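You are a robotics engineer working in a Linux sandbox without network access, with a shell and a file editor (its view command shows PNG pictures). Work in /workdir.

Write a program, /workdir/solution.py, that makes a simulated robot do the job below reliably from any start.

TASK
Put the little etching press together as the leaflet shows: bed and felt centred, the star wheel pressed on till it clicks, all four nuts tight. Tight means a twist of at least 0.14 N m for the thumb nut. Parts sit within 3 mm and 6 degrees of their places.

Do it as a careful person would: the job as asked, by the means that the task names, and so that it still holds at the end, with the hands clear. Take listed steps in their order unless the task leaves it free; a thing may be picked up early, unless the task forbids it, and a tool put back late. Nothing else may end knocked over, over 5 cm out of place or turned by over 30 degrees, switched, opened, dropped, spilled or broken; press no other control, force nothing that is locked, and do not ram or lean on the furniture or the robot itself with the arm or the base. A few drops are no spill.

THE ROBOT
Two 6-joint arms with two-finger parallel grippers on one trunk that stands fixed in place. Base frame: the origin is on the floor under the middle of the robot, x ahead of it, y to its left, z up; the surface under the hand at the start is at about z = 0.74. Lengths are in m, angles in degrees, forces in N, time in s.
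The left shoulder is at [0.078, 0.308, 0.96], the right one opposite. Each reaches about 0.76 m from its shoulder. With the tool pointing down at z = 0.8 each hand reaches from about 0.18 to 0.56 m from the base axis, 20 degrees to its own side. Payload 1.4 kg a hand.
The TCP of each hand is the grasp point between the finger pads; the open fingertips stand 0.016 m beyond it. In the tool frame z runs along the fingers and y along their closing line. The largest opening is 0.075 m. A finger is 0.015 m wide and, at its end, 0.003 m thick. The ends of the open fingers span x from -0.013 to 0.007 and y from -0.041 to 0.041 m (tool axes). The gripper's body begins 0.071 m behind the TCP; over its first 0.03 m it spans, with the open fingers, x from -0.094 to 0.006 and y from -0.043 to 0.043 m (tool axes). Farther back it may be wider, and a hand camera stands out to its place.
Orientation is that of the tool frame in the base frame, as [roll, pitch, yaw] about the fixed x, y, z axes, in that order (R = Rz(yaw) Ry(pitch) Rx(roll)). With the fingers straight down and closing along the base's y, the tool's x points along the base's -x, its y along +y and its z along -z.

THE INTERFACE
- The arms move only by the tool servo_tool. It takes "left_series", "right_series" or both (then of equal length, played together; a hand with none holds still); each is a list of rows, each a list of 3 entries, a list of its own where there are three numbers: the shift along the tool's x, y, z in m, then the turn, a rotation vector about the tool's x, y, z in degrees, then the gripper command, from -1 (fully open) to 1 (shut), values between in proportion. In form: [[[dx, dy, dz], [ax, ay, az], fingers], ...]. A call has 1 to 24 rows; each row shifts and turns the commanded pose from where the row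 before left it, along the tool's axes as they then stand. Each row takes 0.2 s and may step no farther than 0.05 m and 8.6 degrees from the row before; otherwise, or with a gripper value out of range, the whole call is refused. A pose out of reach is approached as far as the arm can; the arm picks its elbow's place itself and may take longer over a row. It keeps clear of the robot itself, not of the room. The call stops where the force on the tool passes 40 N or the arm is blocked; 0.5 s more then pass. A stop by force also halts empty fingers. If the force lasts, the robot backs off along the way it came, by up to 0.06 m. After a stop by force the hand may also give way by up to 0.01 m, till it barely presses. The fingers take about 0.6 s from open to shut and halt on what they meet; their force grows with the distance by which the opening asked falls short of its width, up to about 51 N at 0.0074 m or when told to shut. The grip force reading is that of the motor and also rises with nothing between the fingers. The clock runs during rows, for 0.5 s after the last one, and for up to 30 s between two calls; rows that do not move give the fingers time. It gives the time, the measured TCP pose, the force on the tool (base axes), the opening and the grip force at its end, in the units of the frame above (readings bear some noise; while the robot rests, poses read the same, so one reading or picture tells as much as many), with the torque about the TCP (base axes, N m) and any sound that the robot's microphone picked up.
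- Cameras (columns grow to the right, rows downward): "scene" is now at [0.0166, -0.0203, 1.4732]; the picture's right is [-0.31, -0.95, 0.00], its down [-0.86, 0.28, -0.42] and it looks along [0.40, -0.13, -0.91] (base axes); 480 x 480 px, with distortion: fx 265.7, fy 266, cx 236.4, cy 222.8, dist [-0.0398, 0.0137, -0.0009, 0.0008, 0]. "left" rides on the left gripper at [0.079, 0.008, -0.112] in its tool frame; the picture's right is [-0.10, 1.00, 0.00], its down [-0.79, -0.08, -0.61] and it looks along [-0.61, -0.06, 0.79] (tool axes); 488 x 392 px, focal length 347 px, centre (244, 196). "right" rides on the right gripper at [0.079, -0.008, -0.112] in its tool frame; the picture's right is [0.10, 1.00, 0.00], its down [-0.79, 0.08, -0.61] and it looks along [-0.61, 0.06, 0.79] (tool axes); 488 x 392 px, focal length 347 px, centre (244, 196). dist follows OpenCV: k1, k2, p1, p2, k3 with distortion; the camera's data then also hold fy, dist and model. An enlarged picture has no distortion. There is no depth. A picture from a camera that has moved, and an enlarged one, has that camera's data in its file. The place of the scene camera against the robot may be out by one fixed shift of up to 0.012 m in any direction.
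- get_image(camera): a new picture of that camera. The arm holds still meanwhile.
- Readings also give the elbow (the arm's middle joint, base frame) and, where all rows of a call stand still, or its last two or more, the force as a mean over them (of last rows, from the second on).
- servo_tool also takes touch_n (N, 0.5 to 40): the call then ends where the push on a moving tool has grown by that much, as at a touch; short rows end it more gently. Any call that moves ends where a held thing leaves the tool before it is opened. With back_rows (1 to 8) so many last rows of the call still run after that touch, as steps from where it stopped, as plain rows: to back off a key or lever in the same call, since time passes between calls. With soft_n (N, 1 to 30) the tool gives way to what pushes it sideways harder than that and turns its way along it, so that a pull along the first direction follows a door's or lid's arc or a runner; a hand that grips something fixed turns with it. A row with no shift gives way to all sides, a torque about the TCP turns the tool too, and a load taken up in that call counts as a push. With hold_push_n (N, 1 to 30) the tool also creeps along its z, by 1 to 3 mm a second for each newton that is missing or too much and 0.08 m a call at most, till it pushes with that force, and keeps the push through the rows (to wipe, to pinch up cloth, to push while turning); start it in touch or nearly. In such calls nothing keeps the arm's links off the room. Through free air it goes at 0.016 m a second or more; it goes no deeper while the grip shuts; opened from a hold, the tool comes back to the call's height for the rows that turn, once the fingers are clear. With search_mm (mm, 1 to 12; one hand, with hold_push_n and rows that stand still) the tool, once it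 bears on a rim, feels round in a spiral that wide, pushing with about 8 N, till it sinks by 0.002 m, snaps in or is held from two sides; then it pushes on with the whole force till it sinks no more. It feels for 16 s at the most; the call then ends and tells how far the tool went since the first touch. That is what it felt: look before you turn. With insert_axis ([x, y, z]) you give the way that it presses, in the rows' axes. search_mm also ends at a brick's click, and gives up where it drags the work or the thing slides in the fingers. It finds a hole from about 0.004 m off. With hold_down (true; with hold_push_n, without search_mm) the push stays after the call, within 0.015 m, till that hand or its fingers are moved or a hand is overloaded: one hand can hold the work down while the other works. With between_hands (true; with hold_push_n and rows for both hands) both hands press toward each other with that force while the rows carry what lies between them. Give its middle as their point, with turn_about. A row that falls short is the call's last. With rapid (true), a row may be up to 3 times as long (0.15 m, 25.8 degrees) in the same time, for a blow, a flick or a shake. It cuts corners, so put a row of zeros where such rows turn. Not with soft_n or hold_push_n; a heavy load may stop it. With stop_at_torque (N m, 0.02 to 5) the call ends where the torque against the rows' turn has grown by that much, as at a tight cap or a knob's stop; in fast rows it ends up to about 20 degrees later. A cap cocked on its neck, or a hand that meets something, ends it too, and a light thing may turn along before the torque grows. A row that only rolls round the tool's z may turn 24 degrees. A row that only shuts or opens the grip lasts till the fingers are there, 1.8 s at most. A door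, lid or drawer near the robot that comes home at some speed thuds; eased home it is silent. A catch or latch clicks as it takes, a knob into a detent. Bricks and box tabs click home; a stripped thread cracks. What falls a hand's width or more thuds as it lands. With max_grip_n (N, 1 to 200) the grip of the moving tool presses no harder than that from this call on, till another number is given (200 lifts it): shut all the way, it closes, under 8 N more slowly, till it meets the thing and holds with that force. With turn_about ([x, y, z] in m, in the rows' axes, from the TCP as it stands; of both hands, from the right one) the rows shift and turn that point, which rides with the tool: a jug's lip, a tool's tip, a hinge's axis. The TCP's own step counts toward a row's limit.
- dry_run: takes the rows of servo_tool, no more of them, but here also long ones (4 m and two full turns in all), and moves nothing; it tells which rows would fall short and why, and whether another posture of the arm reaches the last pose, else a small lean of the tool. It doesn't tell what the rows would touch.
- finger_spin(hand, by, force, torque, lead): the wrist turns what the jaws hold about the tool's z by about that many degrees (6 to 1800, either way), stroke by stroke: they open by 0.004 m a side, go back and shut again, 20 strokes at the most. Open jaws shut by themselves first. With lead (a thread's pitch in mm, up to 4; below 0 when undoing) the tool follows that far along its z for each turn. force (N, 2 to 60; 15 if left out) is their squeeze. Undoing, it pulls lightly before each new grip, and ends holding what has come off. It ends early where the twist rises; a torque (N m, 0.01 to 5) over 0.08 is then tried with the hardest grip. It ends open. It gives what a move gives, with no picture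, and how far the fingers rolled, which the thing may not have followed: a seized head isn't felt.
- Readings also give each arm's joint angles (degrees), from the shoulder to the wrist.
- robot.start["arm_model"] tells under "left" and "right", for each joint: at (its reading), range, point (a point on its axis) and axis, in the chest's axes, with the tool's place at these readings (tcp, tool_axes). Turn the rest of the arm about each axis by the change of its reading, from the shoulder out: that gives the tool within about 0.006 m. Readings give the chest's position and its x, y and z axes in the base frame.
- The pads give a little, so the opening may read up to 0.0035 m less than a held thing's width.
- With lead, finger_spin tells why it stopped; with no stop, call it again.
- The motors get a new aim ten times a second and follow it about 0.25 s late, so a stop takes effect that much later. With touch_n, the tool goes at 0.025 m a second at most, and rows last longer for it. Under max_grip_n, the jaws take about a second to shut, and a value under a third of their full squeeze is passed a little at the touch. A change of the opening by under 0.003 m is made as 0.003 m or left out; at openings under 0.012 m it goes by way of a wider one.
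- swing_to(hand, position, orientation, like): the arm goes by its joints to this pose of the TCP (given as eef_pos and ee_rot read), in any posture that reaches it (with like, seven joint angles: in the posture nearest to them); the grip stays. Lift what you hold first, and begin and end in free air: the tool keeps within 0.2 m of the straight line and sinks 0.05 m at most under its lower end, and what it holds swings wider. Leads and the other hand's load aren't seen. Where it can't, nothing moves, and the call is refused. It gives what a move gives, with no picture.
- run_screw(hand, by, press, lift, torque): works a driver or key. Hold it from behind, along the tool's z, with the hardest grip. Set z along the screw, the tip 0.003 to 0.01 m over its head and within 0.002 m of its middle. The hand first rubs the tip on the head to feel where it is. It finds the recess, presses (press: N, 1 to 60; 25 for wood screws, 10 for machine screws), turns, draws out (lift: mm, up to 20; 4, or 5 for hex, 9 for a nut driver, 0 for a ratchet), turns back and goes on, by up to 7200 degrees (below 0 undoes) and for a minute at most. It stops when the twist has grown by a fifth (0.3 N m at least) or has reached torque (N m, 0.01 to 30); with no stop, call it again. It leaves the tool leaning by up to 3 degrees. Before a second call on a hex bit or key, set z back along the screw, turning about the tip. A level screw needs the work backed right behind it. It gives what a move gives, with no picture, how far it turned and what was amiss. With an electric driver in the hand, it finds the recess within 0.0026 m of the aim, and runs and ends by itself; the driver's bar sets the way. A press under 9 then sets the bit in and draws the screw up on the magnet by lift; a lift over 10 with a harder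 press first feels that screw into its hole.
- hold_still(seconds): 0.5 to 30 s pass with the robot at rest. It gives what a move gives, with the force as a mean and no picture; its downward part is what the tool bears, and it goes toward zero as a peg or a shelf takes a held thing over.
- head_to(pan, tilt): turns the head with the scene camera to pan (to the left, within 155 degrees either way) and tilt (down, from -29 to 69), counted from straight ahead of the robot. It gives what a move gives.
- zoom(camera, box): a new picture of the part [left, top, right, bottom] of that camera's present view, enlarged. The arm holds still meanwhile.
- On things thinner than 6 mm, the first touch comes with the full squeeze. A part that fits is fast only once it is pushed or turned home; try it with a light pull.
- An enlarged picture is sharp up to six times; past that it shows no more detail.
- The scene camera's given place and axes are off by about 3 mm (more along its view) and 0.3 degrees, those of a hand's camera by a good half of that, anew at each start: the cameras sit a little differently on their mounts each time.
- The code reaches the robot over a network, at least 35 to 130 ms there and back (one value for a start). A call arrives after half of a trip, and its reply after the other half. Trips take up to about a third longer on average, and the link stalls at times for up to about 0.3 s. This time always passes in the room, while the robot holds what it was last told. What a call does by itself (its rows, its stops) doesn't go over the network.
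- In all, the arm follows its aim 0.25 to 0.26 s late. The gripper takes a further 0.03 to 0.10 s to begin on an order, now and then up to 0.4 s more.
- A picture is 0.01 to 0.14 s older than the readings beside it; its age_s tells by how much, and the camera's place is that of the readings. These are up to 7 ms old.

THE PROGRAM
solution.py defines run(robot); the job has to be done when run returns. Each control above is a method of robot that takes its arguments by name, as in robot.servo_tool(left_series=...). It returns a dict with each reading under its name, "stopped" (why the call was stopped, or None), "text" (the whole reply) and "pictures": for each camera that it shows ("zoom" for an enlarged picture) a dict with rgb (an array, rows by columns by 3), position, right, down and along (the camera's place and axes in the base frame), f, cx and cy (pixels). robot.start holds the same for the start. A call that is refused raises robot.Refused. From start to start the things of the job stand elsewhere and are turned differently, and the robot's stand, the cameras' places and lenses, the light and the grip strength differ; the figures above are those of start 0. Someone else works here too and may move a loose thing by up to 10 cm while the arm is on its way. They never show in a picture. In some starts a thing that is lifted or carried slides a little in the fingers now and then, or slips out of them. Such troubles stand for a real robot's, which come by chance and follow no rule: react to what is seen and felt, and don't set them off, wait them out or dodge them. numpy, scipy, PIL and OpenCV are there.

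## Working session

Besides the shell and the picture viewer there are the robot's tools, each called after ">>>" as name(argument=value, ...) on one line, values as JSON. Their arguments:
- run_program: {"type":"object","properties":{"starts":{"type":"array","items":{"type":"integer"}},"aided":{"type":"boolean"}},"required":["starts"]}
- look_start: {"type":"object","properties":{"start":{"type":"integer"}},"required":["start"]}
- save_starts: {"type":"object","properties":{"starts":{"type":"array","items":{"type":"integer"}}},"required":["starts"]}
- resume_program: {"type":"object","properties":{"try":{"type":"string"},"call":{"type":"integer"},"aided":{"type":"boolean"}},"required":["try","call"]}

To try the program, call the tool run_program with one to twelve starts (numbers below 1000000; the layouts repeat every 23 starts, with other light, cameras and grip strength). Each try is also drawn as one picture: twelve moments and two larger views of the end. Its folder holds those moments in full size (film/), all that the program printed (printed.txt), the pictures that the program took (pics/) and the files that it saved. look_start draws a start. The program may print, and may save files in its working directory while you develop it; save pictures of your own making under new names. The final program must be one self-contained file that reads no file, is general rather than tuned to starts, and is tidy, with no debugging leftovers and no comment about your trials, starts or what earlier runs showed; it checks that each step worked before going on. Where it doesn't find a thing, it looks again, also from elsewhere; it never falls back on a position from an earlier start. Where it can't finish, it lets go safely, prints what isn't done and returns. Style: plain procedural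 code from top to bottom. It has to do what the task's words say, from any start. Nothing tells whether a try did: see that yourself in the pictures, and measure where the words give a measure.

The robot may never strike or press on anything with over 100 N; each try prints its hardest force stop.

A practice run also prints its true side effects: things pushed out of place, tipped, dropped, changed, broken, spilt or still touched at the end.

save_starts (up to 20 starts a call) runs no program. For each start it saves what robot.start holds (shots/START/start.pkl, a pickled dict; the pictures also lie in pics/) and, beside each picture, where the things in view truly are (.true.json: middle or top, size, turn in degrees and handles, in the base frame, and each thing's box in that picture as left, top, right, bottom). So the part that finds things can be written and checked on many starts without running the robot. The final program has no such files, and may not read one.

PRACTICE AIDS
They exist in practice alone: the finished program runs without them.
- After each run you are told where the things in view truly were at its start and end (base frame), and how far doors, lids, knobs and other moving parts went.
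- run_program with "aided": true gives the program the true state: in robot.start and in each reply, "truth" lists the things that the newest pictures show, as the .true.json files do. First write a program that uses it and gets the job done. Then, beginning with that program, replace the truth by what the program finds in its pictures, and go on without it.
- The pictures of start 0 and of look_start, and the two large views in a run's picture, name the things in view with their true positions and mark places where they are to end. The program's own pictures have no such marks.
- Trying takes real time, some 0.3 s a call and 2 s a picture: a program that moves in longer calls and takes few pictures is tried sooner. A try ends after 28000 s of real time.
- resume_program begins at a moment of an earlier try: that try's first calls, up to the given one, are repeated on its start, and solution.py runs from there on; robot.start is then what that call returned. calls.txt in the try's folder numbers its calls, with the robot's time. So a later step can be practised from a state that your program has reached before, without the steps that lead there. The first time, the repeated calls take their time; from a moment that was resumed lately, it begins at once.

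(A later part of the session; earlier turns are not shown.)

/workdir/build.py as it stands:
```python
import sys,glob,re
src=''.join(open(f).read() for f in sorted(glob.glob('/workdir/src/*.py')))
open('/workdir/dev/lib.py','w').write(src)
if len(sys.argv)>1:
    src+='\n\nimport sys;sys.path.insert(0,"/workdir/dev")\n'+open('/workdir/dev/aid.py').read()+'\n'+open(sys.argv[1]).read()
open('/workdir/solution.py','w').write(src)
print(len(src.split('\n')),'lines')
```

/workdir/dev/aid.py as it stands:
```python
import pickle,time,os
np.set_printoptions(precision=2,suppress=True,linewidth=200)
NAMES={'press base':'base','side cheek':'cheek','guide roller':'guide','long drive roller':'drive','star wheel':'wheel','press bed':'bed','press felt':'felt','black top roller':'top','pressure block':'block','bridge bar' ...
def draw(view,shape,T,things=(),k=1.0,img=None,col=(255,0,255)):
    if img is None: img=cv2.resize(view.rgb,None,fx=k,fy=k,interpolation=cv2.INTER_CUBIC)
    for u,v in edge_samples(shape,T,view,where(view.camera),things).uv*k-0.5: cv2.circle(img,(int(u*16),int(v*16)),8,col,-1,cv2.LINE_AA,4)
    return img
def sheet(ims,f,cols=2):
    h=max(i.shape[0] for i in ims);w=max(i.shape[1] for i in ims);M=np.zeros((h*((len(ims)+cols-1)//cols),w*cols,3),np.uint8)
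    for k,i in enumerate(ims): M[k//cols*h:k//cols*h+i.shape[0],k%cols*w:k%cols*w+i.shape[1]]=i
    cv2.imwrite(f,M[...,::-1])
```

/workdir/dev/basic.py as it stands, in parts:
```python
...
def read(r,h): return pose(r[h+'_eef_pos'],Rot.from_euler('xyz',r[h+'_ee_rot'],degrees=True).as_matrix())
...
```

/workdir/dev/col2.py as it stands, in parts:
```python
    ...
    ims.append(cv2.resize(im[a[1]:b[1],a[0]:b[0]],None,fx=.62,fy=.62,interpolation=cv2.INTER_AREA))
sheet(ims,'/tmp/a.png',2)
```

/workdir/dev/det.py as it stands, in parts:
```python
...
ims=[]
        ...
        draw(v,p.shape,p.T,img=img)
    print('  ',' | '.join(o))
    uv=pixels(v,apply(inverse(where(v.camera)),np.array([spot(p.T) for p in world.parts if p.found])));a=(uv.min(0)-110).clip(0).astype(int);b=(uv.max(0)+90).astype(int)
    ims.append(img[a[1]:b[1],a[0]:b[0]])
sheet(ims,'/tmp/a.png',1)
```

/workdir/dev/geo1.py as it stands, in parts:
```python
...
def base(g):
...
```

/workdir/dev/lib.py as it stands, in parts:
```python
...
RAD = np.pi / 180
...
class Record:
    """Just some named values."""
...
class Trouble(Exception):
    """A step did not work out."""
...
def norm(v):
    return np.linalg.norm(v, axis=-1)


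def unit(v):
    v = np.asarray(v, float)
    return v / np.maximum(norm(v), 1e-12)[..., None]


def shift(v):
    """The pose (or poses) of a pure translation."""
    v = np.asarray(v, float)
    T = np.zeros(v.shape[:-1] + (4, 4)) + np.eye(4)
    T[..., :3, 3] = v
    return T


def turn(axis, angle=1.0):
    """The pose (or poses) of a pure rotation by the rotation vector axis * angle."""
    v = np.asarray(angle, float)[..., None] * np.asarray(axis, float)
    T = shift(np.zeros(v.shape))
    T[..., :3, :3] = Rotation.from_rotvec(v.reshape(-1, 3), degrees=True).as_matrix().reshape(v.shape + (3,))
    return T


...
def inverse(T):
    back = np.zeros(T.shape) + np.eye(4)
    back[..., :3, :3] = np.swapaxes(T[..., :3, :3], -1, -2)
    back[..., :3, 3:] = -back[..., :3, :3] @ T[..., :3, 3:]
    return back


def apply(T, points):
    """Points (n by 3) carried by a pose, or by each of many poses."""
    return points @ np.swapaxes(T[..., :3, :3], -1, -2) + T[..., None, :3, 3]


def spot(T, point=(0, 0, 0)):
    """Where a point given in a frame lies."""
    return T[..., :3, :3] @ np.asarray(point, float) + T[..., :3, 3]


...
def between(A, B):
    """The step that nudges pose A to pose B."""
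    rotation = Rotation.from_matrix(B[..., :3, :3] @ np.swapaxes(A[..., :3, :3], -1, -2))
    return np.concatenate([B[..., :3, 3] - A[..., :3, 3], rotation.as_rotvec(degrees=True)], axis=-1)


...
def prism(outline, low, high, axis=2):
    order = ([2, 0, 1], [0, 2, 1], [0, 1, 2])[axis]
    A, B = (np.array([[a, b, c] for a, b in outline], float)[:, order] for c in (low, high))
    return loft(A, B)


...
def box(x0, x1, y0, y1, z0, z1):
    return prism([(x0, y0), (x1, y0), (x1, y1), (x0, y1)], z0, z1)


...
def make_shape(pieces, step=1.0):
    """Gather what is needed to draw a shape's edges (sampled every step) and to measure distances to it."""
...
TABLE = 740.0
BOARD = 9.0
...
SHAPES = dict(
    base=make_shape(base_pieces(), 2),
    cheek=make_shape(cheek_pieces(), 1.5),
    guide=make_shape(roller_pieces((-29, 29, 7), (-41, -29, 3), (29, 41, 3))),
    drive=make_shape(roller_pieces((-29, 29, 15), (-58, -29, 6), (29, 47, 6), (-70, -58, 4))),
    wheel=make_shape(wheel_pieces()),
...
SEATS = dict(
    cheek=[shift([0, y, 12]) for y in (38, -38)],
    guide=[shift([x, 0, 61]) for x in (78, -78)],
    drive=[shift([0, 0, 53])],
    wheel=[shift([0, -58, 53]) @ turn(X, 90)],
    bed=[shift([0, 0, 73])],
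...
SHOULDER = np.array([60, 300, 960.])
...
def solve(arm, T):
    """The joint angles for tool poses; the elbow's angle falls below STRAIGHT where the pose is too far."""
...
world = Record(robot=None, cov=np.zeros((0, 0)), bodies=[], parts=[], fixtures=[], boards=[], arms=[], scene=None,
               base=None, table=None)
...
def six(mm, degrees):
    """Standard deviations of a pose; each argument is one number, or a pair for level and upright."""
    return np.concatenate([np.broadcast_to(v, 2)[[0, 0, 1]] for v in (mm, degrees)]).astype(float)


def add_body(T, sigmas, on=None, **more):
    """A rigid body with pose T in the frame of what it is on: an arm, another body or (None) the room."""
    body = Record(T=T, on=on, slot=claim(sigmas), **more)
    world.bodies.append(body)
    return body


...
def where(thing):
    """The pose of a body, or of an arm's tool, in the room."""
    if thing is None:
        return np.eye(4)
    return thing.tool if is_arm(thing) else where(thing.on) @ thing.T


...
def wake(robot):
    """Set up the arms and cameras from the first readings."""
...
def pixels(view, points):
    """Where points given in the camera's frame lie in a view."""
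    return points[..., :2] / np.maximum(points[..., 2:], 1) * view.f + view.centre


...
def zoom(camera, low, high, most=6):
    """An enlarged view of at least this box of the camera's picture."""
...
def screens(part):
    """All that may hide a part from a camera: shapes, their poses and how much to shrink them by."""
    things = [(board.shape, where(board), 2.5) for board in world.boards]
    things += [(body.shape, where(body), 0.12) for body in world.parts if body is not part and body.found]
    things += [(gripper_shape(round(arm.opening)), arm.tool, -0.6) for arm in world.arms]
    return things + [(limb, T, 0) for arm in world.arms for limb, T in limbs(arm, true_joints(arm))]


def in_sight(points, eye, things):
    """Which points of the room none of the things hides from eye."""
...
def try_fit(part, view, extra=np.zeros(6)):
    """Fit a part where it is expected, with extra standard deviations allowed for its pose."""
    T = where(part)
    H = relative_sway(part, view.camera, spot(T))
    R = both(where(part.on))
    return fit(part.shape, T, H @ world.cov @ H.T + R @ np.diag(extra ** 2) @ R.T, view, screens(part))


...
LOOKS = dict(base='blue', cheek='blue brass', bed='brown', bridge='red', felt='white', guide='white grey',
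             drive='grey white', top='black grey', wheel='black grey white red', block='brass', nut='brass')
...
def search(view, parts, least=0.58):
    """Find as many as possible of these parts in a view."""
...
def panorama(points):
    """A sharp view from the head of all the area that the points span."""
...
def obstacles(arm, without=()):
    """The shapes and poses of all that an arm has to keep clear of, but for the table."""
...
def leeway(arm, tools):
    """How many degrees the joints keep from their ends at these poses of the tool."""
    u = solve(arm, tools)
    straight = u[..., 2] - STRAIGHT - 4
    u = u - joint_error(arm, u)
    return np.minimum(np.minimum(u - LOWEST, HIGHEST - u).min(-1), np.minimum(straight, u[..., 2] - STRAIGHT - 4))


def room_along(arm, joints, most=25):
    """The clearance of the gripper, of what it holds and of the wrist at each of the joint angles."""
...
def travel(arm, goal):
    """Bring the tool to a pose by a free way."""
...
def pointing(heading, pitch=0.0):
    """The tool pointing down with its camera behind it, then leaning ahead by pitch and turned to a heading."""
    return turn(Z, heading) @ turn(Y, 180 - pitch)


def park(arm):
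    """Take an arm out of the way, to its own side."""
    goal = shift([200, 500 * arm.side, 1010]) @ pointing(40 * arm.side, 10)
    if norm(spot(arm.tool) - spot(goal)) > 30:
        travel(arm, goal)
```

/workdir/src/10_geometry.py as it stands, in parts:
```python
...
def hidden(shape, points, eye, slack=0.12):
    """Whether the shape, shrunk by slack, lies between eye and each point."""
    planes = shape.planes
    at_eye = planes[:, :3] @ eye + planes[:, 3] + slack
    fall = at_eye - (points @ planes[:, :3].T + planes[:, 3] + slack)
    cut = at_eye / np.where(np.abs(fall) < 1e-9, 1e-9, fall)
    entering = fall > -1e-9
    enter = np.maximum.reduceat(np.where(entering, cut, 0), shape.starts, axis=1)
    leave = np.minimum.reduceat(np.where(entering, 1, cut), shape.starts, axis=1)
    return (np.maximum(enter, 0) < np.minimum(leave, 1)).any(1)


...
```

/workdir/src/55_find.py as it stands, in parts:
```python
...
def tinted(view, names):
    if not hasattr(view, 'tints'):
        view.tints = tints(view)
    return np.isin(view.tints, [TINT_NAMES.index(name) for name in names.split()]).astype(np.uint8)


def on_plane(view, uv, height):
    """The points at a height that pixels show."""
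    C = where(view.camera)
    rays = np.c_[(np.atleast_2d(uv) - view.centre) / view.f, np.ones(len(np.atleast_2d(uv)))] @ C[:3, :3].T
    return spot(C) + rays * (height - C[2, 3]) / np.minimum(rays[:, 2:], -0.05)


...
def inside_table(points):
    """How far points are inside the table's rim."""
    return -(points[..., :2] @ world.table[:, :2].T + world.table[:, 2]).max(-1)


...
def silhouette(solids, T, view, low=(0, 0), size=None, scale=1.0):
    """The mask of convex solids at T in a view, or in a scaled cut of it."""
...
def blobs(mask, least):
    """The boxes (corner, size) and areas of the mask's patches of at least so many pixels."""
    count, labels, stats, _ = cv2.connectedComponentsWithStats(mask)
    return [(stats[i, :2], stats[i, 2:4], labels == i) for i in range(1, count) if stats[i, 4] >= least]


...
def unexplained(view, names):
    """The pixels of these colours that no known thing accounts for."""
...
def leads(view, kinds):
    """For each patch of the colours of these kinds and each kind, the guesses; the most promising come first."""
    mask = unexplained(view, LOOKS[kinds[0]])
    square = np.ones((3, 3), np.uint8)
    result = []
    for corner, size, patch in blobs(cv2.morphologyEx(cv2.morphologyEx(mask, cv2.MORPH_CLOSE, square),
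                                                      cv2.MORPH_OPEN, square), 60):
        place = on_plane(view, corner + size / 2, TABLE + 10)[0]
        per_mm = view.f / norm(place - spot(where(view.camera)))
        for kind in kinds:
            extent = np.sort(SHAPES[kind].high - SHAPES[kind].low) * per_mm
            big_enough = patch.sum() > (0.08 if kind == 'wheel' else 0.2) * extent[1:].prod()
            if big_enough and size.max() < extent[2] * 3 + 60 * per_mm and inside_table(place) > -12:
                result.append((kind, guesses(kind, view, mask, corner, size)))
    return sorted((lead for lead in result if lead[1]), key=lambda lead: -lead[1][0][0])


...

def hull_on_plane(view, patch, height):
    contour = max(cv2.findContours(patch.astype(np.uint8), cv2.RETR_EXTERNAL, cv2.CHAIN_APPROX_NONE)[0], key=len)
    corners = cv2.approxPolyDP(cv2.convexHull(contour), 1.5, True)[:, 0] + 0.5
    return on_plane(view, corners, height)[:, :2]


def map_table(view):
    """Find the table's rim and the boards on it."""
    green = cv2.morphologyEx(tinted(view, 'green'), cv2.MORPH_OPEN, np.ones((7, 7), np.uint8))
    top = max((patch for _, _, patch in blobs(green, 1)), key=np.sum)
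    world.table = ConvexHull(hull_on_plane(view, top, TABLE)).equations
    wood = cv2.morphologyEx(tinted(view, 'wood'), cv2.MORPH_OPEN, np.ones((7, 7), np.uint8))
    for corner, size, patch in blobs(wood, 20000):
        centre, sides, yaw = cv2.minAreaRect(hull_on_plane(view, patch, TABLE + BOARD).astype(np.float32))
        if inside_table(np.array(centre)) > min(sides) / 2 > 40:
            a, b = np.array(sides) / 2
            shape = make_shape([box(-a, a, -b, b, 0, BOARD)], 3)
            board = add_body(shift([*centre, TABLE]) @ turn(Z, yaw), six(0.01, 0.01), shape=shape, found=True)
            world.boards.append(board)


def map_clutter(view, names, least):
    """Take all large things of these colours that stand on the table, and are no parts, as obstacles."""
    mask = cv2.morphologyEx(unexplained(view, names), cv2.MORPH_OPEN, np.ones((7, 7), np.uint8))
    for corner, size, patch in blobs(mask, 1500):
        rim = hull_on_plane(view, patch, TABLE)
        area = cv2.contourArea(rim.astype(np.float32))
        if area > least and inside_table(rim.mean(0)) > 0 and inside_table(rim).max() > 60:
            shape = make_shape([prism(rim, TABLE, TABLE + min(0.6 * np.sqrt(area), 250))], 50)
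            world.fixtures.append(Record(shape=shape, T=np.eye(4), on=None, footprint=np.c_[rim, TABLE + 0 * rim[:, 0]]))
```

View /tmp/a.png

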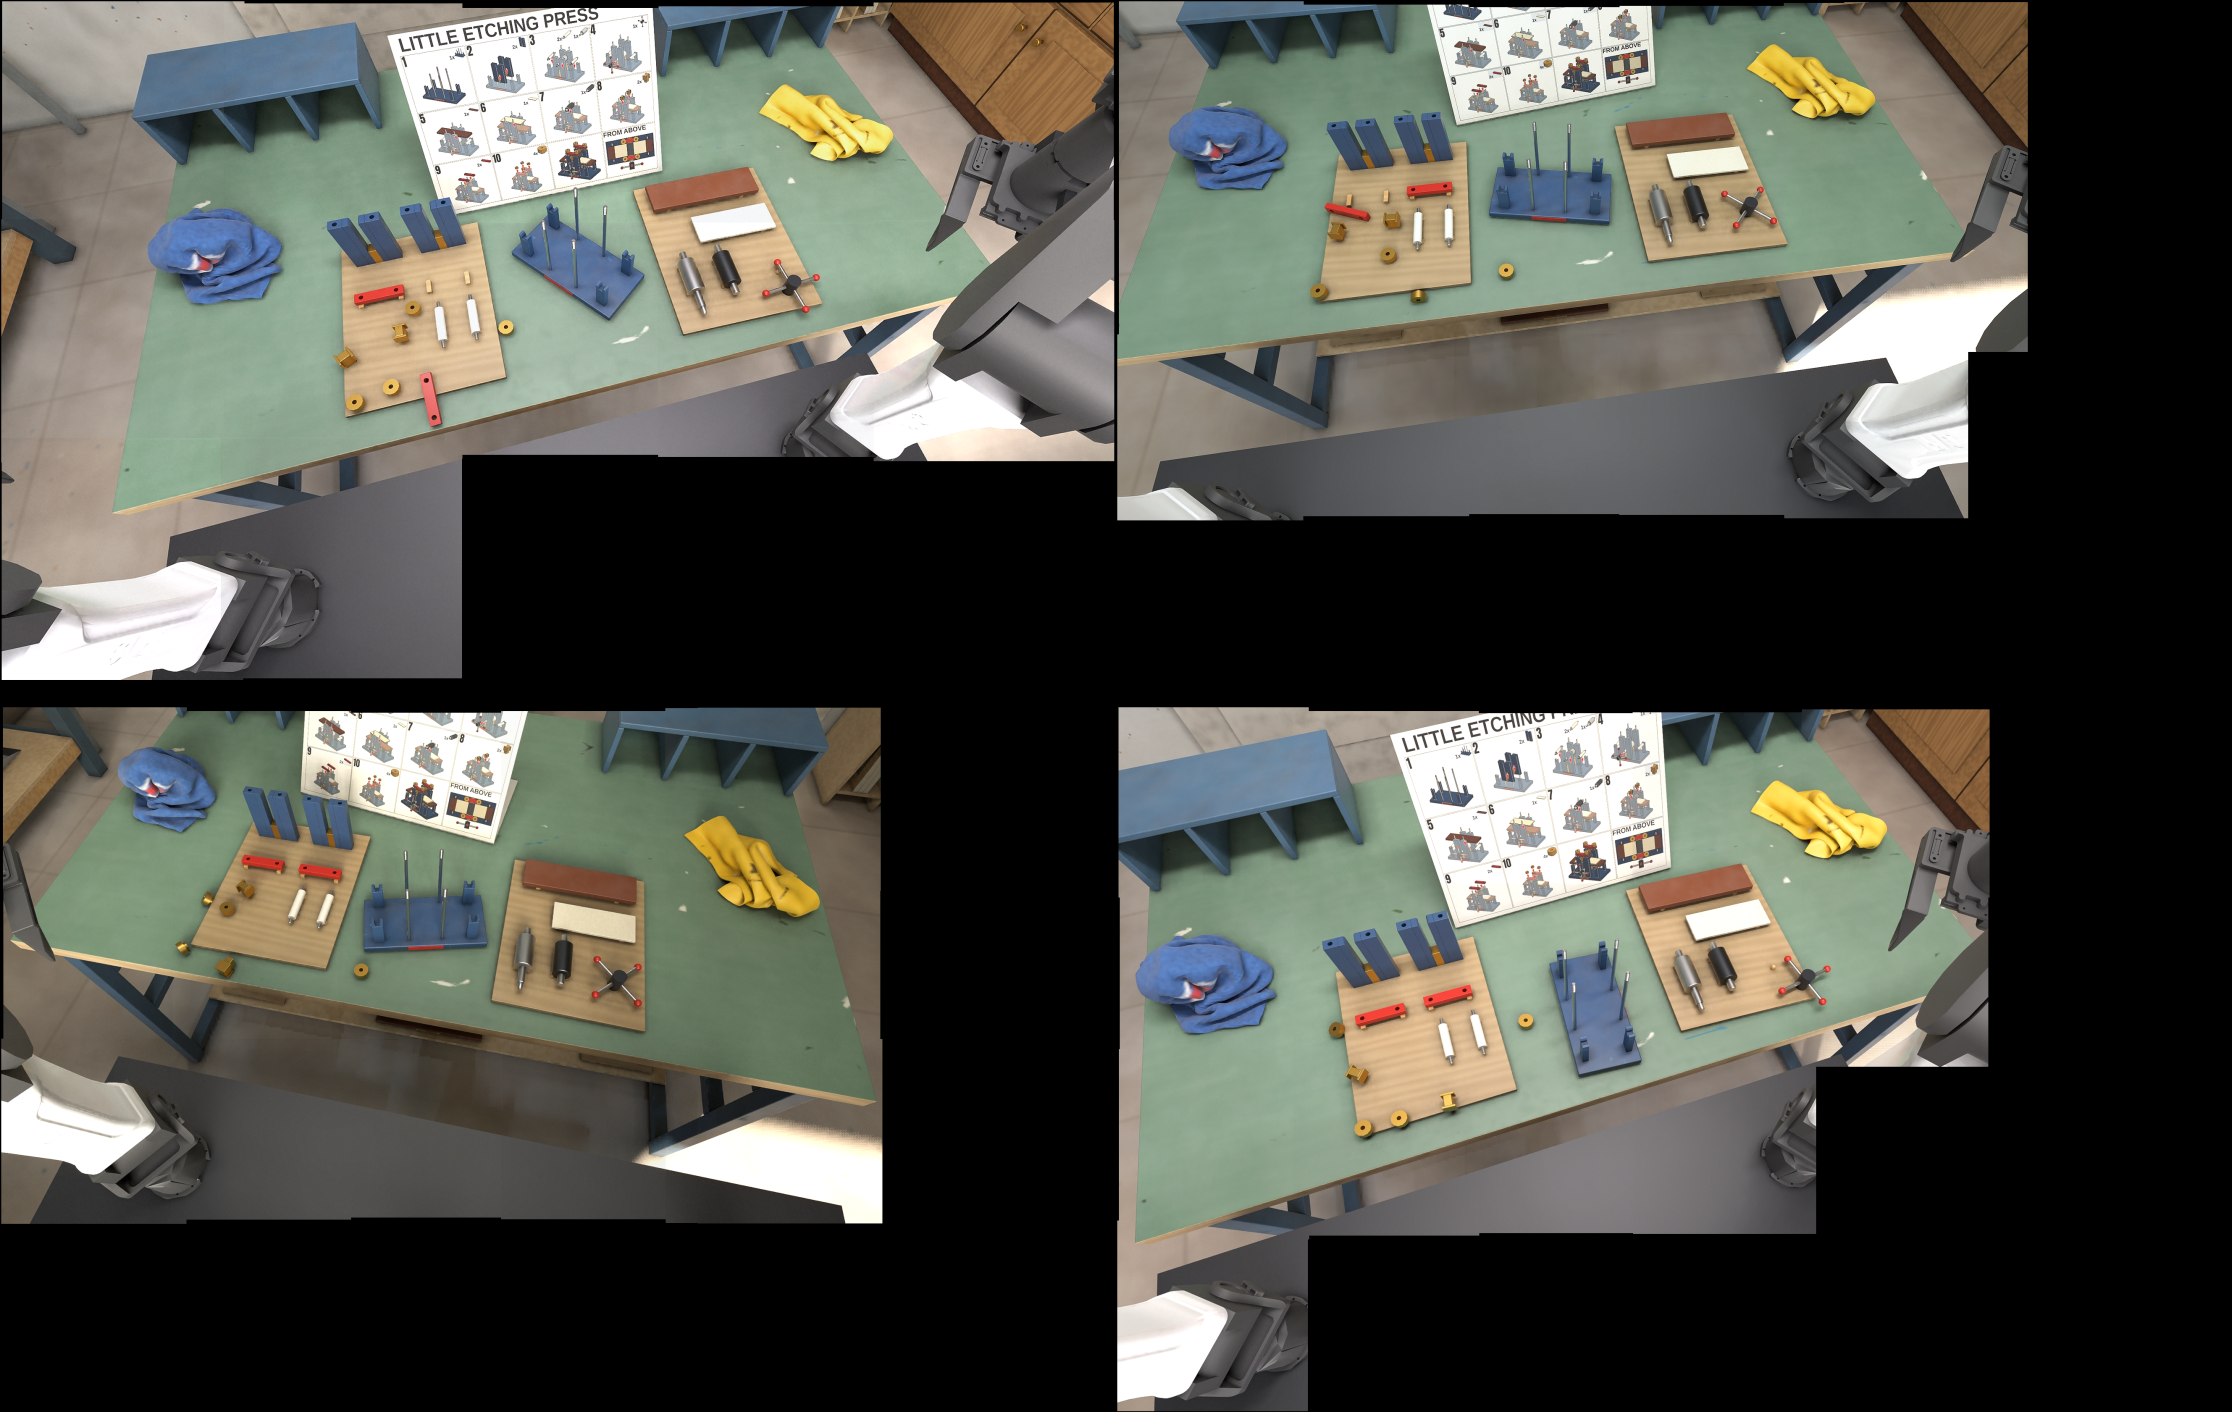

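```bash
cd /workdir; python3 - <<'E'
s=open('src/55_find.py').read()
i=s.index('def hull_on_plane')
s=s[:i]+'''def hull_on_plane(view, patch, height):
    contours = cv2.findContours(patch.astype(np.uint8), cv2.RETR_EXTERNAL, cv2.CHAIN_APPROX_SIMPLE)[0]
    corners = cv2.approxPolyDP(cv2.convexHull(np.concatenate(contours)), 1.5, True)[:, 0] + 0.5
    return on_plane(view, corners, height)


def opened(mask, size):
    return cv2.morphologyEx(mask, cv2.MORPH_OPEN, np.ones((size, size), np.uint8))


def map_table(view):
    """Find the table's rim and the boards on it."""
    top = sum(patch for _, _, patch in blobs(opened(tinted(view, 'green'), 7), 30000))
    world.rim = hull_on_plane(view, top, TABLE)
    world.table = ConvexHull(world.rim[:, :2]).equations
    for _, _, patch in blobs(opened(tinted(view, 'wood'), 7), 20000):
        centre, sides, yaw = cv2.minAreaRect(hull_on_plane(view, patch, TABLE + BOARD)[:, :2].astype(np.float32))
        if inside_table(np.array(centre)) > min(sides) / 2 > 40:
            a, b = np.array(sides) / 2
            shape = make_shape([box(-a, a, -b, b, 0, BOARD)], 3)
            world.boards.append(add_body(shift([*centre, TABLE]) @ turn(Z, yaw), six(0.01, 0.01), shape=shape))


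def map_clutter(view, names, least):
    """Take all large things of these colours that stand on the table, and are no parts, as obstacles."""
    mask = unexplained(view, names) & cv2.erode(silhouette([world.rim], np.eye(4), view), np.ones((21, 21)))
    for shape, T, _ in screens(None)[-8:]:
        mask &= 1 - cv2.dilate(silhouette(shape.solids, T, view), np.ones((41, 41)))
    for board in world.boards:
        mask &= 1 - silhouette(board.shape.solids, where(board), view)
    for _, _, patch in blobs(opened(cv2.morphologyEx(mask, cv2.MORPH_CLOSE, np.ones((5, 5))), 11), 4000):
        rim = hull_on_plane(view, patch, TABLE)
        area = cv2.contourArea(rim[:, :2].astype(np.float32))
        if area > least and inside_table(rim).max() > 80:
            shape = make_shape([prism(rim[:, :2], TABLE, TABLE + min(0.004 * area, 280))], 50)
            world.fixtures.append(Record(shape=shape, T=np.eye(4), on=None, footprint=rim))
'''
s=s.replace("""    square = np.ones((3, 3), np.uint8)
    result = []
    for corner, size, patch in blobs(cv2.morphologyEx(cv2.morphologyEx(mask, cv2.MORPH_CLOSE, square),
                                                      cv2.MORPH_OPEN, square), 60):""","""    result = []
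    for corner, size, patch in blobs(opened(cv2.morphologyEx(mask, cv2.MORPH_CLOSE, np.ones((3, 3))), 3), 60):""")
open('src/55_find.py','w').write(s)
s=open('dev/det.py').read()
s=s.replace("    uv=pixels(v,apply","    for f in world.fixtures: cv2.polylines(img,[pixels(v,apply(inverse(where(v.camera)),f.footprint)).astype(np.int32)],True,(255,0,0),3)\n    ims.append(cv2.resize(img,None,fx=.25,fy=.25,interpolation=cv2.INTER_AREA));continue\n    uv=pixels(v,apply").replace("sheet(ims,'/tmp/a.png',1)","sheet(ims,'/tmp/a.png',2)").replace("print('  ',' | '.join(o))","print('  ',' | '.join(x for x in o if 'MISS' in x or '?' in x))")
open('dev/det.py','w').write(s)
E
python3 build.py; cd dev; python3 det.py 12 10 3 0 13 16
```

```text
1288 lines
12 [(array([ 424.02, -355.57,  740.  ]), array([237.53, 295.02,  18.  ])), (array([428.29, 159.35, 740.  ]), array([236.56, 294.68,  18.  ]))] 2.6131067276000977
[(array([ 622., -444.,  740.]), array([1014.,  151., 1020.])), (array([ 552., -771.,  740.]), array([ 783., -564.,  872.])), (array([531., 394., 740.]), array([766., 575., 864.]))]
 time 26.057403326034546 [ 1.15 -0.26 22.83  0.23  0.38 -0.01]
   nut 0.82 ? | nut 0.79 ?
10 [(array([ 535.48, -310.86,  740.  ]), array([300.74, 239.27,  18.  ])), (array([535.92, 213.32, 740.  ]), array([238.49, 300.1 ,  18.  ]))] 1.6107442378997803
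[(array([ 739., -373.,  740.]), array([1124.,  175., 1020.])), (array([982., 378., 740.]), array([1126.,  446.,  764.])), (array([980., 505., 740.]), array([1122.,  587.,  768.])), (array([ 656., -728.,  740.]), array([ 889., -517.,  877.])), (array([632., 443., 740.]), array([869., 633., 871.]))]
 time 20.956083297729492 [-0.79  0.02 14.05  0.05  0.41 -0.  ]
   nut 0.80 ? | nut 0.73 ?
3 [(array([533.43, 368.55, 740.  ]), array([303.69, 242.54,  18.  ])), (array([ 528.36, -148.4 ,  740.  ]), array([239.34, 302.49,  18.  ]))] 0.7333319187164307
[(array([721., -18., 740.]), array([1135.,  505., 1020.])), (array([632., 596., 740.]), array([869., 790., 873.])), (array([ 991., -526.,  740.]), array([1126., -455.,  763.])), (array([ 663., -581.,  740.]), array([ 902., -368.,  879.]))]
 time 21.402082204818726 [-1.43 -0.03  8.36 -0.24 -0.01  0.02]
   nut 0.76 ?
0 [(array([ 449.28, -411.89,  740.  ]), array([240.77, 301.16,  18.  ])), (array([440.52, 109.65, 740.  ]), array([300.74, 239.42,  18.  ]))] 0.9656529426574707
[(array([ 622., -543.,  740.]), array([1046.,   40., 1020.])), (array([ 880., -803.,  740.]), array([1022., -705.,  771.])), (array([ 879., -682.,  740.]), array([1028., -579.,  774.])), (array([ 555., -839.,  740.]), array([ 787., -617.,  880.])), (array([879., 277., 740.]), array([1035.,  337.,  763.])), (array([878., 403., 740.]), array([1025.,  479.,  767.])), (array([530., 340., 740.]), array([768., 534., 872.]))]
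 time 18.936604022979736 [ 0.92  0.1  12.55  0.23  0.72  0.01]
   nut 0.80 ? | nut 0.68 ?
13 [(array([ 462.54, -307.77,  740.  ]), array([239.4 , 298.14,  18.  ])), (array([470.12, 209.97, 740.  ]), array([299.4 , 234.58,  18.  ]))] 0.9705262184143066
[(array([ 673., -250.,  740.]), array([1045.,  302., 1020.])), (array([920., 502., 740.]), array([1044.,  582.,  764.])), (array([ 596., -729.,  740.]), array([ 826., -516.,  875.])), (array([572., 440., 740.]), array([804., 631., 869.]))]
 time 41.39392900466919 [ 0.33  0.79 12.52 -0.06  0.41  0.01]
   nut 0.83 ? | nut 0.82 ?
16 [(array([ 575.52, -250.44,  740.  ]), array([237.58, 300.37,  18.  ])), (array([574.15, 270.57, 740.  ]), array([300.51, 239.49,  18.  ]))] 1.6230366230010986
[(array([ 781., -343.,  740.]), array([1044.,  162., 1020.])), (array([ 703., -669.,  740.]), array([ 939., -463.,  876.])), (array([672., 497., 740.]), array([908., 692., 874.]))]
 time 23.858006954193115 [-0.46  0.56 10.98 -0.33  0.15  0.02]
   nut 0.83 ?
```

View /tmp/a.png

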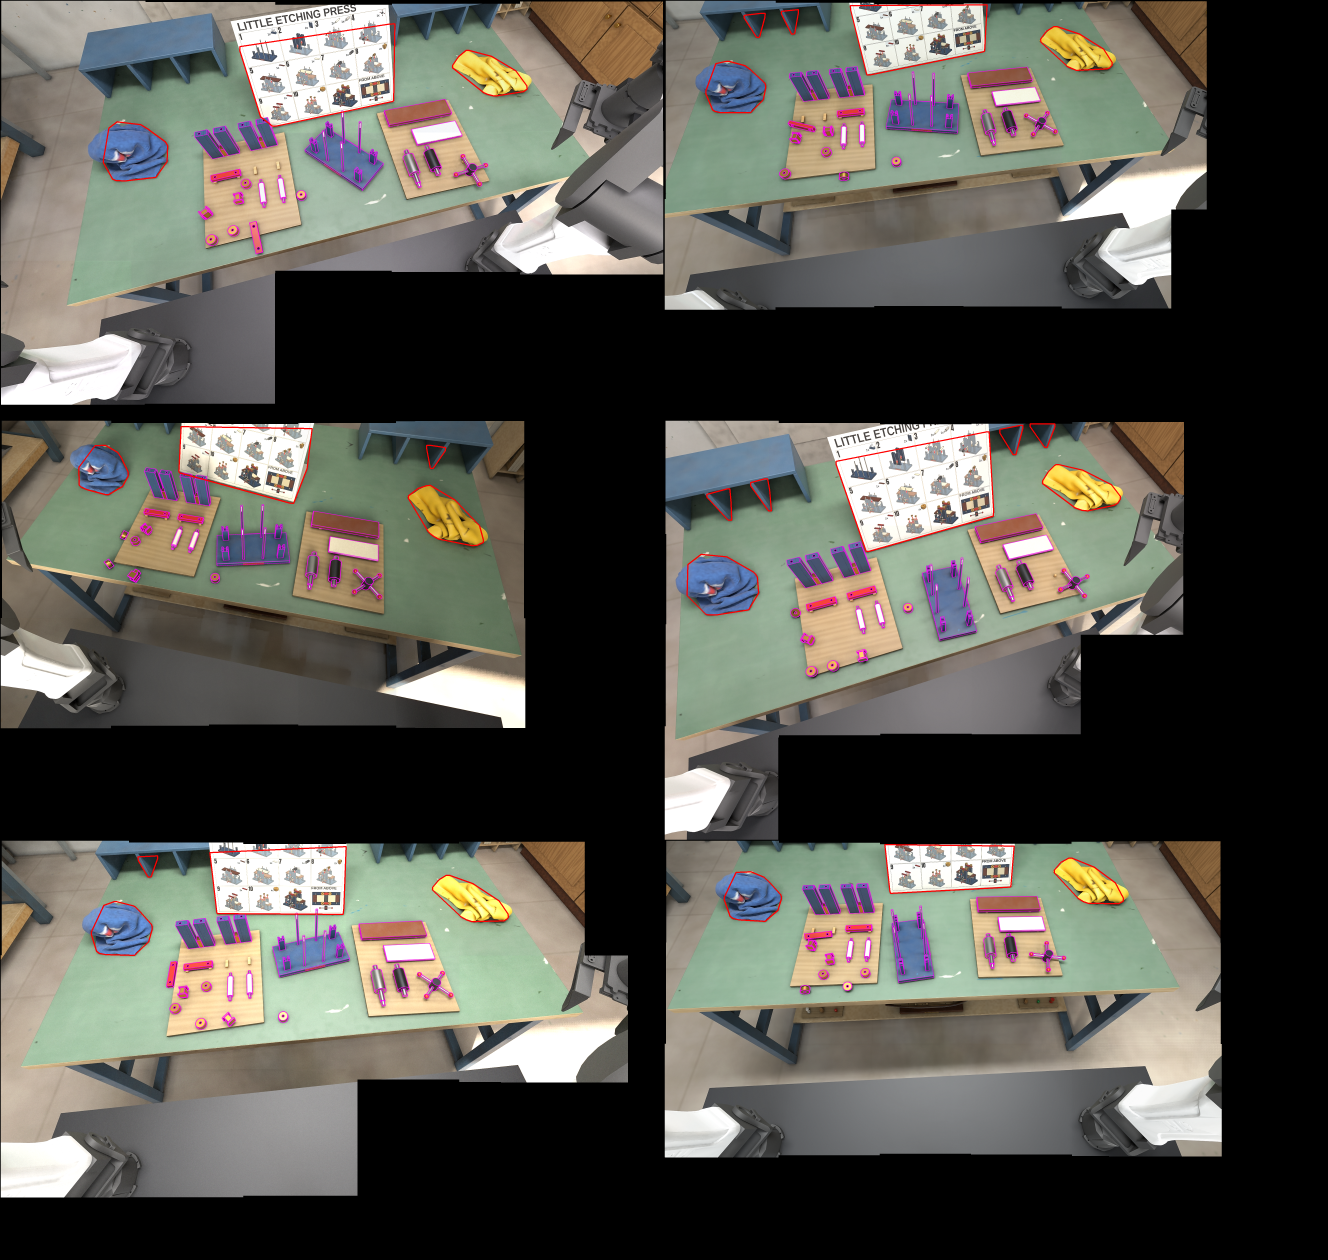

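```bash
cd /workdir; cat > src/65_survey.py <<'E'


# ---------------------------------------------------------------- getting to know the place

def parts_of(kind):
    return [part for part in world.parts if part.kind == kind]


def overview():
    """A sharp view from the head of all that the arms can reach."""
    return panorama(np.array(list(itertools.product(range(230, 811, 29), range(-640, 621, 30), (740, 860))), float))


def survey():
    """Find the table, the parts and whatever else stands about."""
    for kind in LOOKS:
        for _ in SEATS.get(kind, [None]):
            world.parts.append(add_body(np.eye(4), six(1, 1), kind=kind, shape=SHAPES[kind], found=False))
    world.base, world.red = world.parts[0], np.zeros((2, 2))
    for arm in world.arms:
        park(arm)
    view = overview()
    map_table(view)
    search(view, world.parts[:3])
    map_clutter(view, 'white grey black', 25000)
    search(view, world.parts)
    map_clutter(view, 'blue red brown brass grey white black', 5000)
    note_red_mark(view)


def note_red_mark(view):
    """Count the red and all visible pixels at the two places where the base's mark may be."""
    T, C = where(world.base), where(view.camera)
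    for count, side in zip(world.red, (-1, 1)):
        points = apply(T, np.array([[x, side * 51, z] for x in range(-24, 25, 3) for z in (5, 6.5, 8)]))
        facing = side * T[:3, 1] @ unit(spot(C) - points[0])
        uv = pixels(view, apply(inverse(C), points)).astype(int)
        seen = in_sight(points, spot(C), screens(world.base)) & ((uv >= 0) & (uv < view.size)).all(1)
        count += max(facing - 0.1, 0) * np.array([tinted(view, 'red brown')[uv[seen, 1], uv[seen, 0]].sum(), seen.sum()])


def settle_red_side():
    """Turn the base's frame so that its red mark is on the side of -y; say whether that is certain."""
    votes = 3 * world.red[:, 0] - world.red[:, 1]
    if votes[1] > votes[0]:
        world.base.T, world.red = world.base.T @ turn(Z, 180), world.red[::-1].copy()
    return abs(votes[0] - votes[1]) > 8


def heading_to(arm, point):
    way = point - SHOULDER * [1, arm.side, 1]
    return np.arctan2(way[..., 1], way[..., 0]) / RAD


def vantage(arm, point, distance, aside=0.0, pitch=0.0, room=25):
    """A free pose of the tool whose camera looks at a point, as near as can be to the distance and turn asked."""
    changes = np.array(list(itertools.product((0, 30, 60, 100, 150), range(-60, 61, 15), range(-50, 51, 10))), float)
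    changes = changes[np.argsort(norm(changes * [0.4, 0.6, 1]))]
    tools = pointing(heading_to(arm, point) + aside + changes[:, 1], pitch + changes[:, 2])
    cameras = tools @ arm.camera.T
    tools = shift(point - (distance + changes[:, :1]) * cameras[:, :3, 2] - spot(cameras)) @ tools
    tools = tools[leeway(arm, tools) > 6][:150]
    free = np.flatnonzero(room_along(arm, solve(arm, tools), room + 1) > room) if len(tools) else []
    if not len(free):
        raise Trouble(f'no place for the {arm.name} hand to look from')
    return tools[free[0]]


def calibrate(arm):
    """Learn an arm's errors by looking at the base and at the parts around it from several sides."""
    good = 0
    for distance, aside, pitch in ((330, 0, 0), (260, 45, 15), (260, -45, -10), (300, 20, 25), (300, -20, 10)):
        travel(arm, vantage(arm, spot(where(world.base), 60 * Z), distance, aside, pitch, 30 if good else 60))
        view = world.view = zoom(arm.camera, np.zeros(2), arm.camera.size)
        if sight(world.base, view):
            good += 1
            note_red_mark(view)
            for part in world.parts[1:]:
                if part.found and try_fit(part, view).amount > 60:
                    sight(part, view, 0.62)
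        if good == 3:
            return
    raise Trouble(f'the {arm.name} hand does not see the base')
E
cat >> dev/aid.py <<'E'

# ---- development logging
world.shots=[];world.calls=0
def log(*a):
    print(f"[{world.calls} t{world.now:.0f}]",*a,flush=True)
world.now=0;world.truth={}
class Spy:
    def __init__(s,r): s.r=r;s.start=r.start;s.Refused=r.Refused
    def __getattr__(s,n):
        def f(**k):
            r=getattr(s.r,n)(**k);world.calls+=1;world.now=r.get('time',world.now)
            for t in r.get('truth') or []: world.truth[t['name'],t.get('id',tuple(np.round(t['centre'],2)))]=t
            if r.get('truth'): world.newest=r['truth']
            if r.get('stopped'): log('  STOP',n,r['stopped'])
            return r
        return f
def snap(view,name,parts=None,k=None):
    img=None;k=k or 1.0
    img=cv2.resize(view.rgb,None,fx=k,fy=k,interpolation=cv2.INTER_CUBIC)
    for p in parts or [p for p in world.parts if p.found]:
        if (apply(inverse(where(view.camera))@where(p),p.shape.corners)[:,2]>20).all(): draw(view,p.shape,where(p),screens(p),k,img)
    cv2.putText(img,name,(4,16),0,.55,(255,255,0),2)
    cv2.imwrite(f'v_{world.calls:04d}_{name.replace(" ","_")}.jpg',img[...,::-1],[1,88])
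def off_truth(p):
    c=spot(where(p),(p.shape.low+p.shape.high)/2);ts=[t for t in getattr(world,'newest',[]) if NAMES.get(t['name'])==p.kind]
    if not ts: return ''
    return min((c-np.array(t['centre'])*1000 for t in ts),key=norm).round(1)
if 'sight' in globals() and __name__!='off' and 'lib' not in sys.modules:
    _sight=sight
    def sight(part,view,*a,**k):
        before=where(part);ok=_sight(part,view,*a,**k);f=part.last
        log('   see',view.camera.name,part.kind,ok,f'{f.score:.2f} n{f.amount:.0f}',f's{f.surprise:.1f} {f.step.round(1)}' if f.score else '',off_truth(part))
        return ok
E
sed -i 's/^import pickle,time,os/import pickle,time,os,sys/' dev/aid.py
cat > dev/x_cal.py <<'E'
def run(robot):
    wake(Spy(robot));survey();log('survey',[p.kind for p in world.parts if not p.found],world.red)
    _z=zoom
    for arm in world.arms:
        good=0
        for distance, aside, pitch in ((330, 0, 0), (260, 45, 15), (260, -45, -10), (300, 20, 25)):
            g=vantage(arm, spot(where(world.base), 60 * Z), distance, aside, pitch, 30 if good else 60)
            travel(arm, g);log(arm.name,spot(g),solve(arm,g),between(arm.tool,g))
            view = zoom(arm.camera, np.zeros(2), arm.camera.size)
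            if sight(world.base, view):
                good += 1
                note_red_mark(view)
                for part in world.parts[1:]:
                    if part.found and try_fit(part, view).amount > 60:
                        sight(part, view, 0.62)
            snap(view,arm.name)
        log(arm.error[:3],between(arm.camera.given,arm.camera.T),between(world.scene.given,world.scene.T),world.red)
        park(arm)
E
python3 build.py dev/x_cal.py
```

```text
1437 lines
```

>>> run_program(starts=[0,12], aided=true)

```text
start 0: the program ran to its end; ended at 83 s after 38 calls; force stops 0; side effects: none; picture: runs/010_start0/film.png
truly, at the start (base frame, m): press base middle [0.382, -0.159, 0.817], turned -4.0 degrees; side cheek middle [0.555, 0.17, 0.805], turned -90.0 degrees; pressure block middle [0.381, 0.218, 0.763], turned 144.0 degrees; bridge bar middle [0.475, 0.17, 0.762], turned -90.0 degrees; guide roller middle [0.4, 0.08, 0.756], turned -90.0 degrees; side cheek middle [0.555, 0.06, 0.805], turned -90.0 degrees; pressure block middle [0.295, 0.095, 0.763], turned -94.0 degrees; bridge bar middle [0.475, 0.06, 0.762], turned -90.0 degrees; guide roller middle [0.4, 0.028, 0.756], turned -90.0 degrees; long drive roller middle [0.38, -0.327, 0.764], turned -93.0 degrees; black top roller middle [0.389, -0.389, 0.764], turned -93.0 degrees; press bed middle [0.56, -0.415, 0.762], turned -93.0 degrees; press felt middle [0.476, -0.441, 0.759], turned -93.0 degrees; star wheel middle [0.321, -0.507, 0.765], turned 99.0 degrees; thumb nut middle [0.297, 0.223, 0.756], turned 25.0 degrees; thumb nut middle [0.295, 0.171, 0.756], turned -135.0 degrees
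truly, at the end (base frame, m): press base middle [0.382, -0.159, 0.817], turned -4.0 degrees; side cheek middle [0.555, 0.17, 0.805], turned -90.0 degrees; pressure block middle [0.381, 0.218, 0.763], turned 144.0 degrees; bridge bar middle [0.475, 0.17, 0.762], turned -90.0 degrees; guide roller middle [0.4, 0.08, 0.756], turned -90.0 degrees; side cheek middle [0.555, 0.06, 0.805], turned -90.0 degrees; pressure block middle [0.295, 0.095, 0.763], turned -94.0 degrees; bridge bar middle [0.475, 0.06, 0.762], turned -90.0 degrees; guide roller middle [0.4, 0.028, 0.756], turned -90.0 degrees; long drive roller middle [0.38, -0.327, 0.764], turned -93.0 degrees; black top roller middle [0.389, -0.389, 0.764], turned -93.0 degrees; press bed middle [0.56, -0.415, 0.762], turned -93.0 degrees; press felt middle [0.476, -0.441, 0.759], turned -93.0 degrees; star wheel middle [0.321, -0.507, 0.765], turned 99.0 degrees; thumb nut middle [0.297, 0.223, 0.756], turned 25.0 degrees; thumb nut middle [0.295, 0.171, 0.756], turned -135.0 degrees
[17 t7] survey [] [[0. 0.]
 [0. 0.]]
[19 t37] left [308.38 -35.4  925.86] [-53.53  33.81  72.06  64.13   0.28   1.56] [ 3.37  1.52 -3.88  0.45 -0.51  0.31]
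[20 t37]    see left base False 0.00 n0  [ 0.2 -4.1  0.7]
[21 t40] left [275.8  -57.68 906.58] [-58.92  29.49  83.3   52.98  -4.78 -18.2 ] [ 1.79 -1.27  0.62 -0.42 -0.43  0.38]
[22 t40]    see left base False 0.00 n0  [ 0.2 -4.1  0.7]
[23 t44] left [421.    -9.25 893.22] [-38.95  43.88  62.83  63.34  17.44  59.64] [-3.59  1.16 -3.97  0.21  0.91 -1.05]
[24 t44]    see left base False 0.00 n0  [ 0.2 -4.1  0.7]
[25 t48] left [279.94 -21.17 883.74] [-56.06  16.19 109.31  29.62  -2.5   -5.38] [ 1.22 -1.34  1.78 -0.37 -0.61  0.81]
[26 t48]    see left base False 0.00 n0  [ 0.2 -4.1  0.7]
[26 t48] [[ 0.    0.    0.    0.    0.    0.  ]
 [ 0.    0.    0.    0.    0.    0.  ]
 [-0.17 -0.06 -0.04 -0.05 -0.1  -0.08]] [0. 0. 0. 0. 0. 0.] [ 1.28  0.3  13.26  0.22  0.78 -0.  ] [[0. 0.]
 [0. 0.]]
[29 t61] right [ 259.2  -230.27  973.16] [ 19.96  -3.71 109.76  73.95  -0.    -3.2 ] [ 1.39  0.66  0.07 -0.16 -0.15 -0.65]
[30 t61]    see right base False 0.00 n0  [ 0.2 -4.1  0.7]
[31 t65] right [ 338.06 -304.08  906.82] [ -0.94   1.94 118.27  54.33 -13.99 -68.43] [ 3.15 -0.12 -3.22  0.7  -0.32  0.75]
[32 t65]    see right base False 0.00 n0  [ 0.2 -4.1  0.7]
[33 t71] right [ 243.46 -157.48  919.32] [ 35.44  -7.01 124.07  55.51   6.71  41.84] [ 2.05 -0.4   1.45 -0.06 -0.41 -0.86]
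[34 t71]    see right base False 0.00 n0  [ 0.2 -4.1  0.7]
[36 t78] right [ 313.84 -292.4   870.29] [ -4.38  -5.11 135.    37.97 -22.02 -60.17] [ 1.7   0.72 -2.27  0.54 -0.38  0.75]
[37 t78]    see right base False 0.00 n0  [ 0.2 -4.1  0.7]
[37 t78] [[ 0.    0.    0.    0.    0.    0.  ]
 [ 0.    0.    0.    0.    0.    0.  ]
 [-0.17 -0.06 -0.04 -0.05 -0.1  -0.08]] [0. 0. 0. 0. 0. 0.] [ 1.28  0.3  13.26  0.22  0.78 -0.  ] [[0. 0.]
 [0. 0.]]

start 12: the program ran to its end; ended at 88 s after 36 calls; force stops 0; side effects: none; picture: runs/010_start12/film.png
truly, at the start (base frame, m): press base middle [0.456, -0.107, 0.817], turned -142.0 degrees; side cheek middle [0.555, 0.22, 0.805], turned -90.0 degrees; pressure block middle [0.375, 0.274, 0.763], turned 28.0 degrees; bridge bar middle [0.475, 0.22, 0.762], turned -90.0 degrees; guide roller middle [0.4, 0.13, 0.756], turned -90.0 degrees; side cheek middle [0.555, 0.11, 0.805], turned -90.0 degrees; pressure block middle [0.395, 0.19, 0.763], turned -90.0 degrees; bridge bar middle [0.284, 0.159, 0.753], turned -177.0 degrees; guide roller middle [0.4, 0.078, 0.756], turned -90.0 degrees; long drive roller middle [0.366, -0.282, 0.764], turned -91.0 degrees; black top roller middle [0.376, -0.344, 0.764], turned -91.0 degrees; press bed middle [0.547, -0.365, 0.762], turned -91.0 degrees; press felt middle [0.464, -0.394, 0.759], turned -91.0 degrees; star wheel middle [0.319, -0.434, 0.765], turned 94.0 degrees; thumb nut middle [0.438, 0.17, 0.756], turned 129.0 degrees; thumb nut middle [0.304, 0.265, 0.756], turned -98.0 degrees
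truly, at the end (base frame, m): press base middle [0.456, -0.107, 0.817], turned -142.0 degrees; side cheek middle [0.555, 0.22, 0.805], turned -90.0 degrees; pressure block middle [0.375, 0.274, 0.763], turned 28.0 degrees; bridge bar middle [0.475, 0.22, 0.762], turned -90.0 degrees; guide roller middle [0.4, 0.13, 0.756], turned -90.0 degrees; side cheek middle [0.555, 0.11, 0.805], turned -90.0 degrees; pressure block middle [0.395, 0.19, 0.763], turned -90.0 degrees; bridge bar middle [0.284, 0.159, 0.753], turned -177.0 degrees; guide roller middle [0.4, 0.078, 0.756], turned -90.0 degrees; long drive roller middle [0.366, -0.282, 0.764], turned -91.0 degrees; black top roller middle [0.376, -0.344, 0.764], turned -91.0 degrees; press bed middle [0.547, -0.365, 0.762], turned -91.0 degrees; press felt middle [0.464, -0.394, 0.759], turned -91.0 degrees; star wheel middle [0.319, -0.434, 0.765], turned 94.0 degrees; thumb nut middle [0.438, 0.17, 0.756], turned 129.0 degrees; thumb nut middle [0.304, 0.265, 0.756], turned -98.0 degrees
[15 t12] survey [] [[ 0.   0. ]
 [12.4 12.4]]
[17 t40] left [360.05   5.19 925.54] [-44.54  34.66  70.79  64.56   0.25   1.42] [ 3.49 -1.67 -0.21 -0.04 -0.43  0.87]
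[18 t40]    see left base False 0.00 n0  [-1.5 -1.2  0.7]
[19 t44] left [305.37 -94.44 906.29] [-58.17  43.4   60.45  67.89 -12.56 -56.27] [ 0.81  1.95 -1.48  0.59  0.19  0.79]
[20 t44]    see left base False 0.00 n0  [-1.5 -1.2  0.7]
[21 t49] left [430.1   29.56 918.82] [-37.29  45.38  54.29  72.5    6.23  38.28] [-0.69  0.1   1.01 -0.49  0.7  -1.23]
[22 t49]    see left base False 0.00 n0  [-1.5 -1.2  0.7]
[23 t53] left [325.63 -34.76 869.74] [-53.45  26.1   98.5   32.92 -11.24 -25.21] [ 2.69 -2.28  0.93 -0.79 -0.61  1.14]
[24 t53]    see left base False 0.00 n0  [-1.5 -1.2  0.7]
[24 t53] [[ 0.    0.    0.    0.    0.    0.  ]
 [ 0.    0.    0.    0.    0.    0.  ]
 [-0.17 -0.06 -0.04 -0.05 -0.1  -0.08]] [0. 0. 0. 0. 0. 0.] [ 2.45  0.15 24.87  0.07  0.71 -0.01] [[ 0.   0. ]
 [12.4 12.4]]
[27 t67] right [ 349.56 -171.59  949.05] [24.18 19.75 88.38 71.87 -0.   -1.9 ] [ 2.98  0.24 -2.75 -0.39  0.1  -0.74]
[28 t67]    see right base False 0.00 n0  [-1.5 -1.2  0.7]
[29 t71] right [ 416.24 -251.15  906.45] [  7.74  18.79  98.28  56.07 -13.37 -62.54] [ 2.05  0.47 -0.08  0.93 -0.25  0.79]
[30 t71]    see right base False 0.00 n0  [-1.5 -1.2  0.7]
[32 t78] right [332.52 -39.66 918.95] [41.56 24.02 88.16 65.29  9.68 75.27] [ 0.03 -2.26 -1.68 -0.93  0.17 -0.88]
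[33 t78]    see right base False 0.00 n0  [-1.5 -1.2  0.7]
[34 t84] right [ 342.04 -240.39  883.71] [  8.23  -2.8  130.24  32.34 -15.03 -35.15] [ 2.35  0.83 -0.34  0.64 -0.37  1.  ]
[35 t84]    see right base False 0.00 n0  [-1.5 -1.2  0.7]
[35 t84] [[ 0.    0.    0.    0.    0.    0.  ]
 [ 0.    0.    0.    0.    0.    0.  ]
 [-0.17 -0.06 -0.04 -0.05 -0.1  -0.08]] [0. 0. 0. 0. 0. 0.] [ 2.45  0.15 24.87  0.07  0.71 -0.01] [[ 0.   0. ]
 [12.4 12.4]]
```

```bash
cd /workdir; python3 - <<'E'
s=open('src/10_geometry.py').read()
s=s.replace("return (np.maximum(enter, 0) < np.minimum(leave, 1)).any(1)","return ((enter > 0) & (enter < np.minimum(leave, 1))).any(1)")
open('src/10_geometry.py','w').write(s)
E
python3 build.py dev/x_cal.py
```

```text
1437 lines
```

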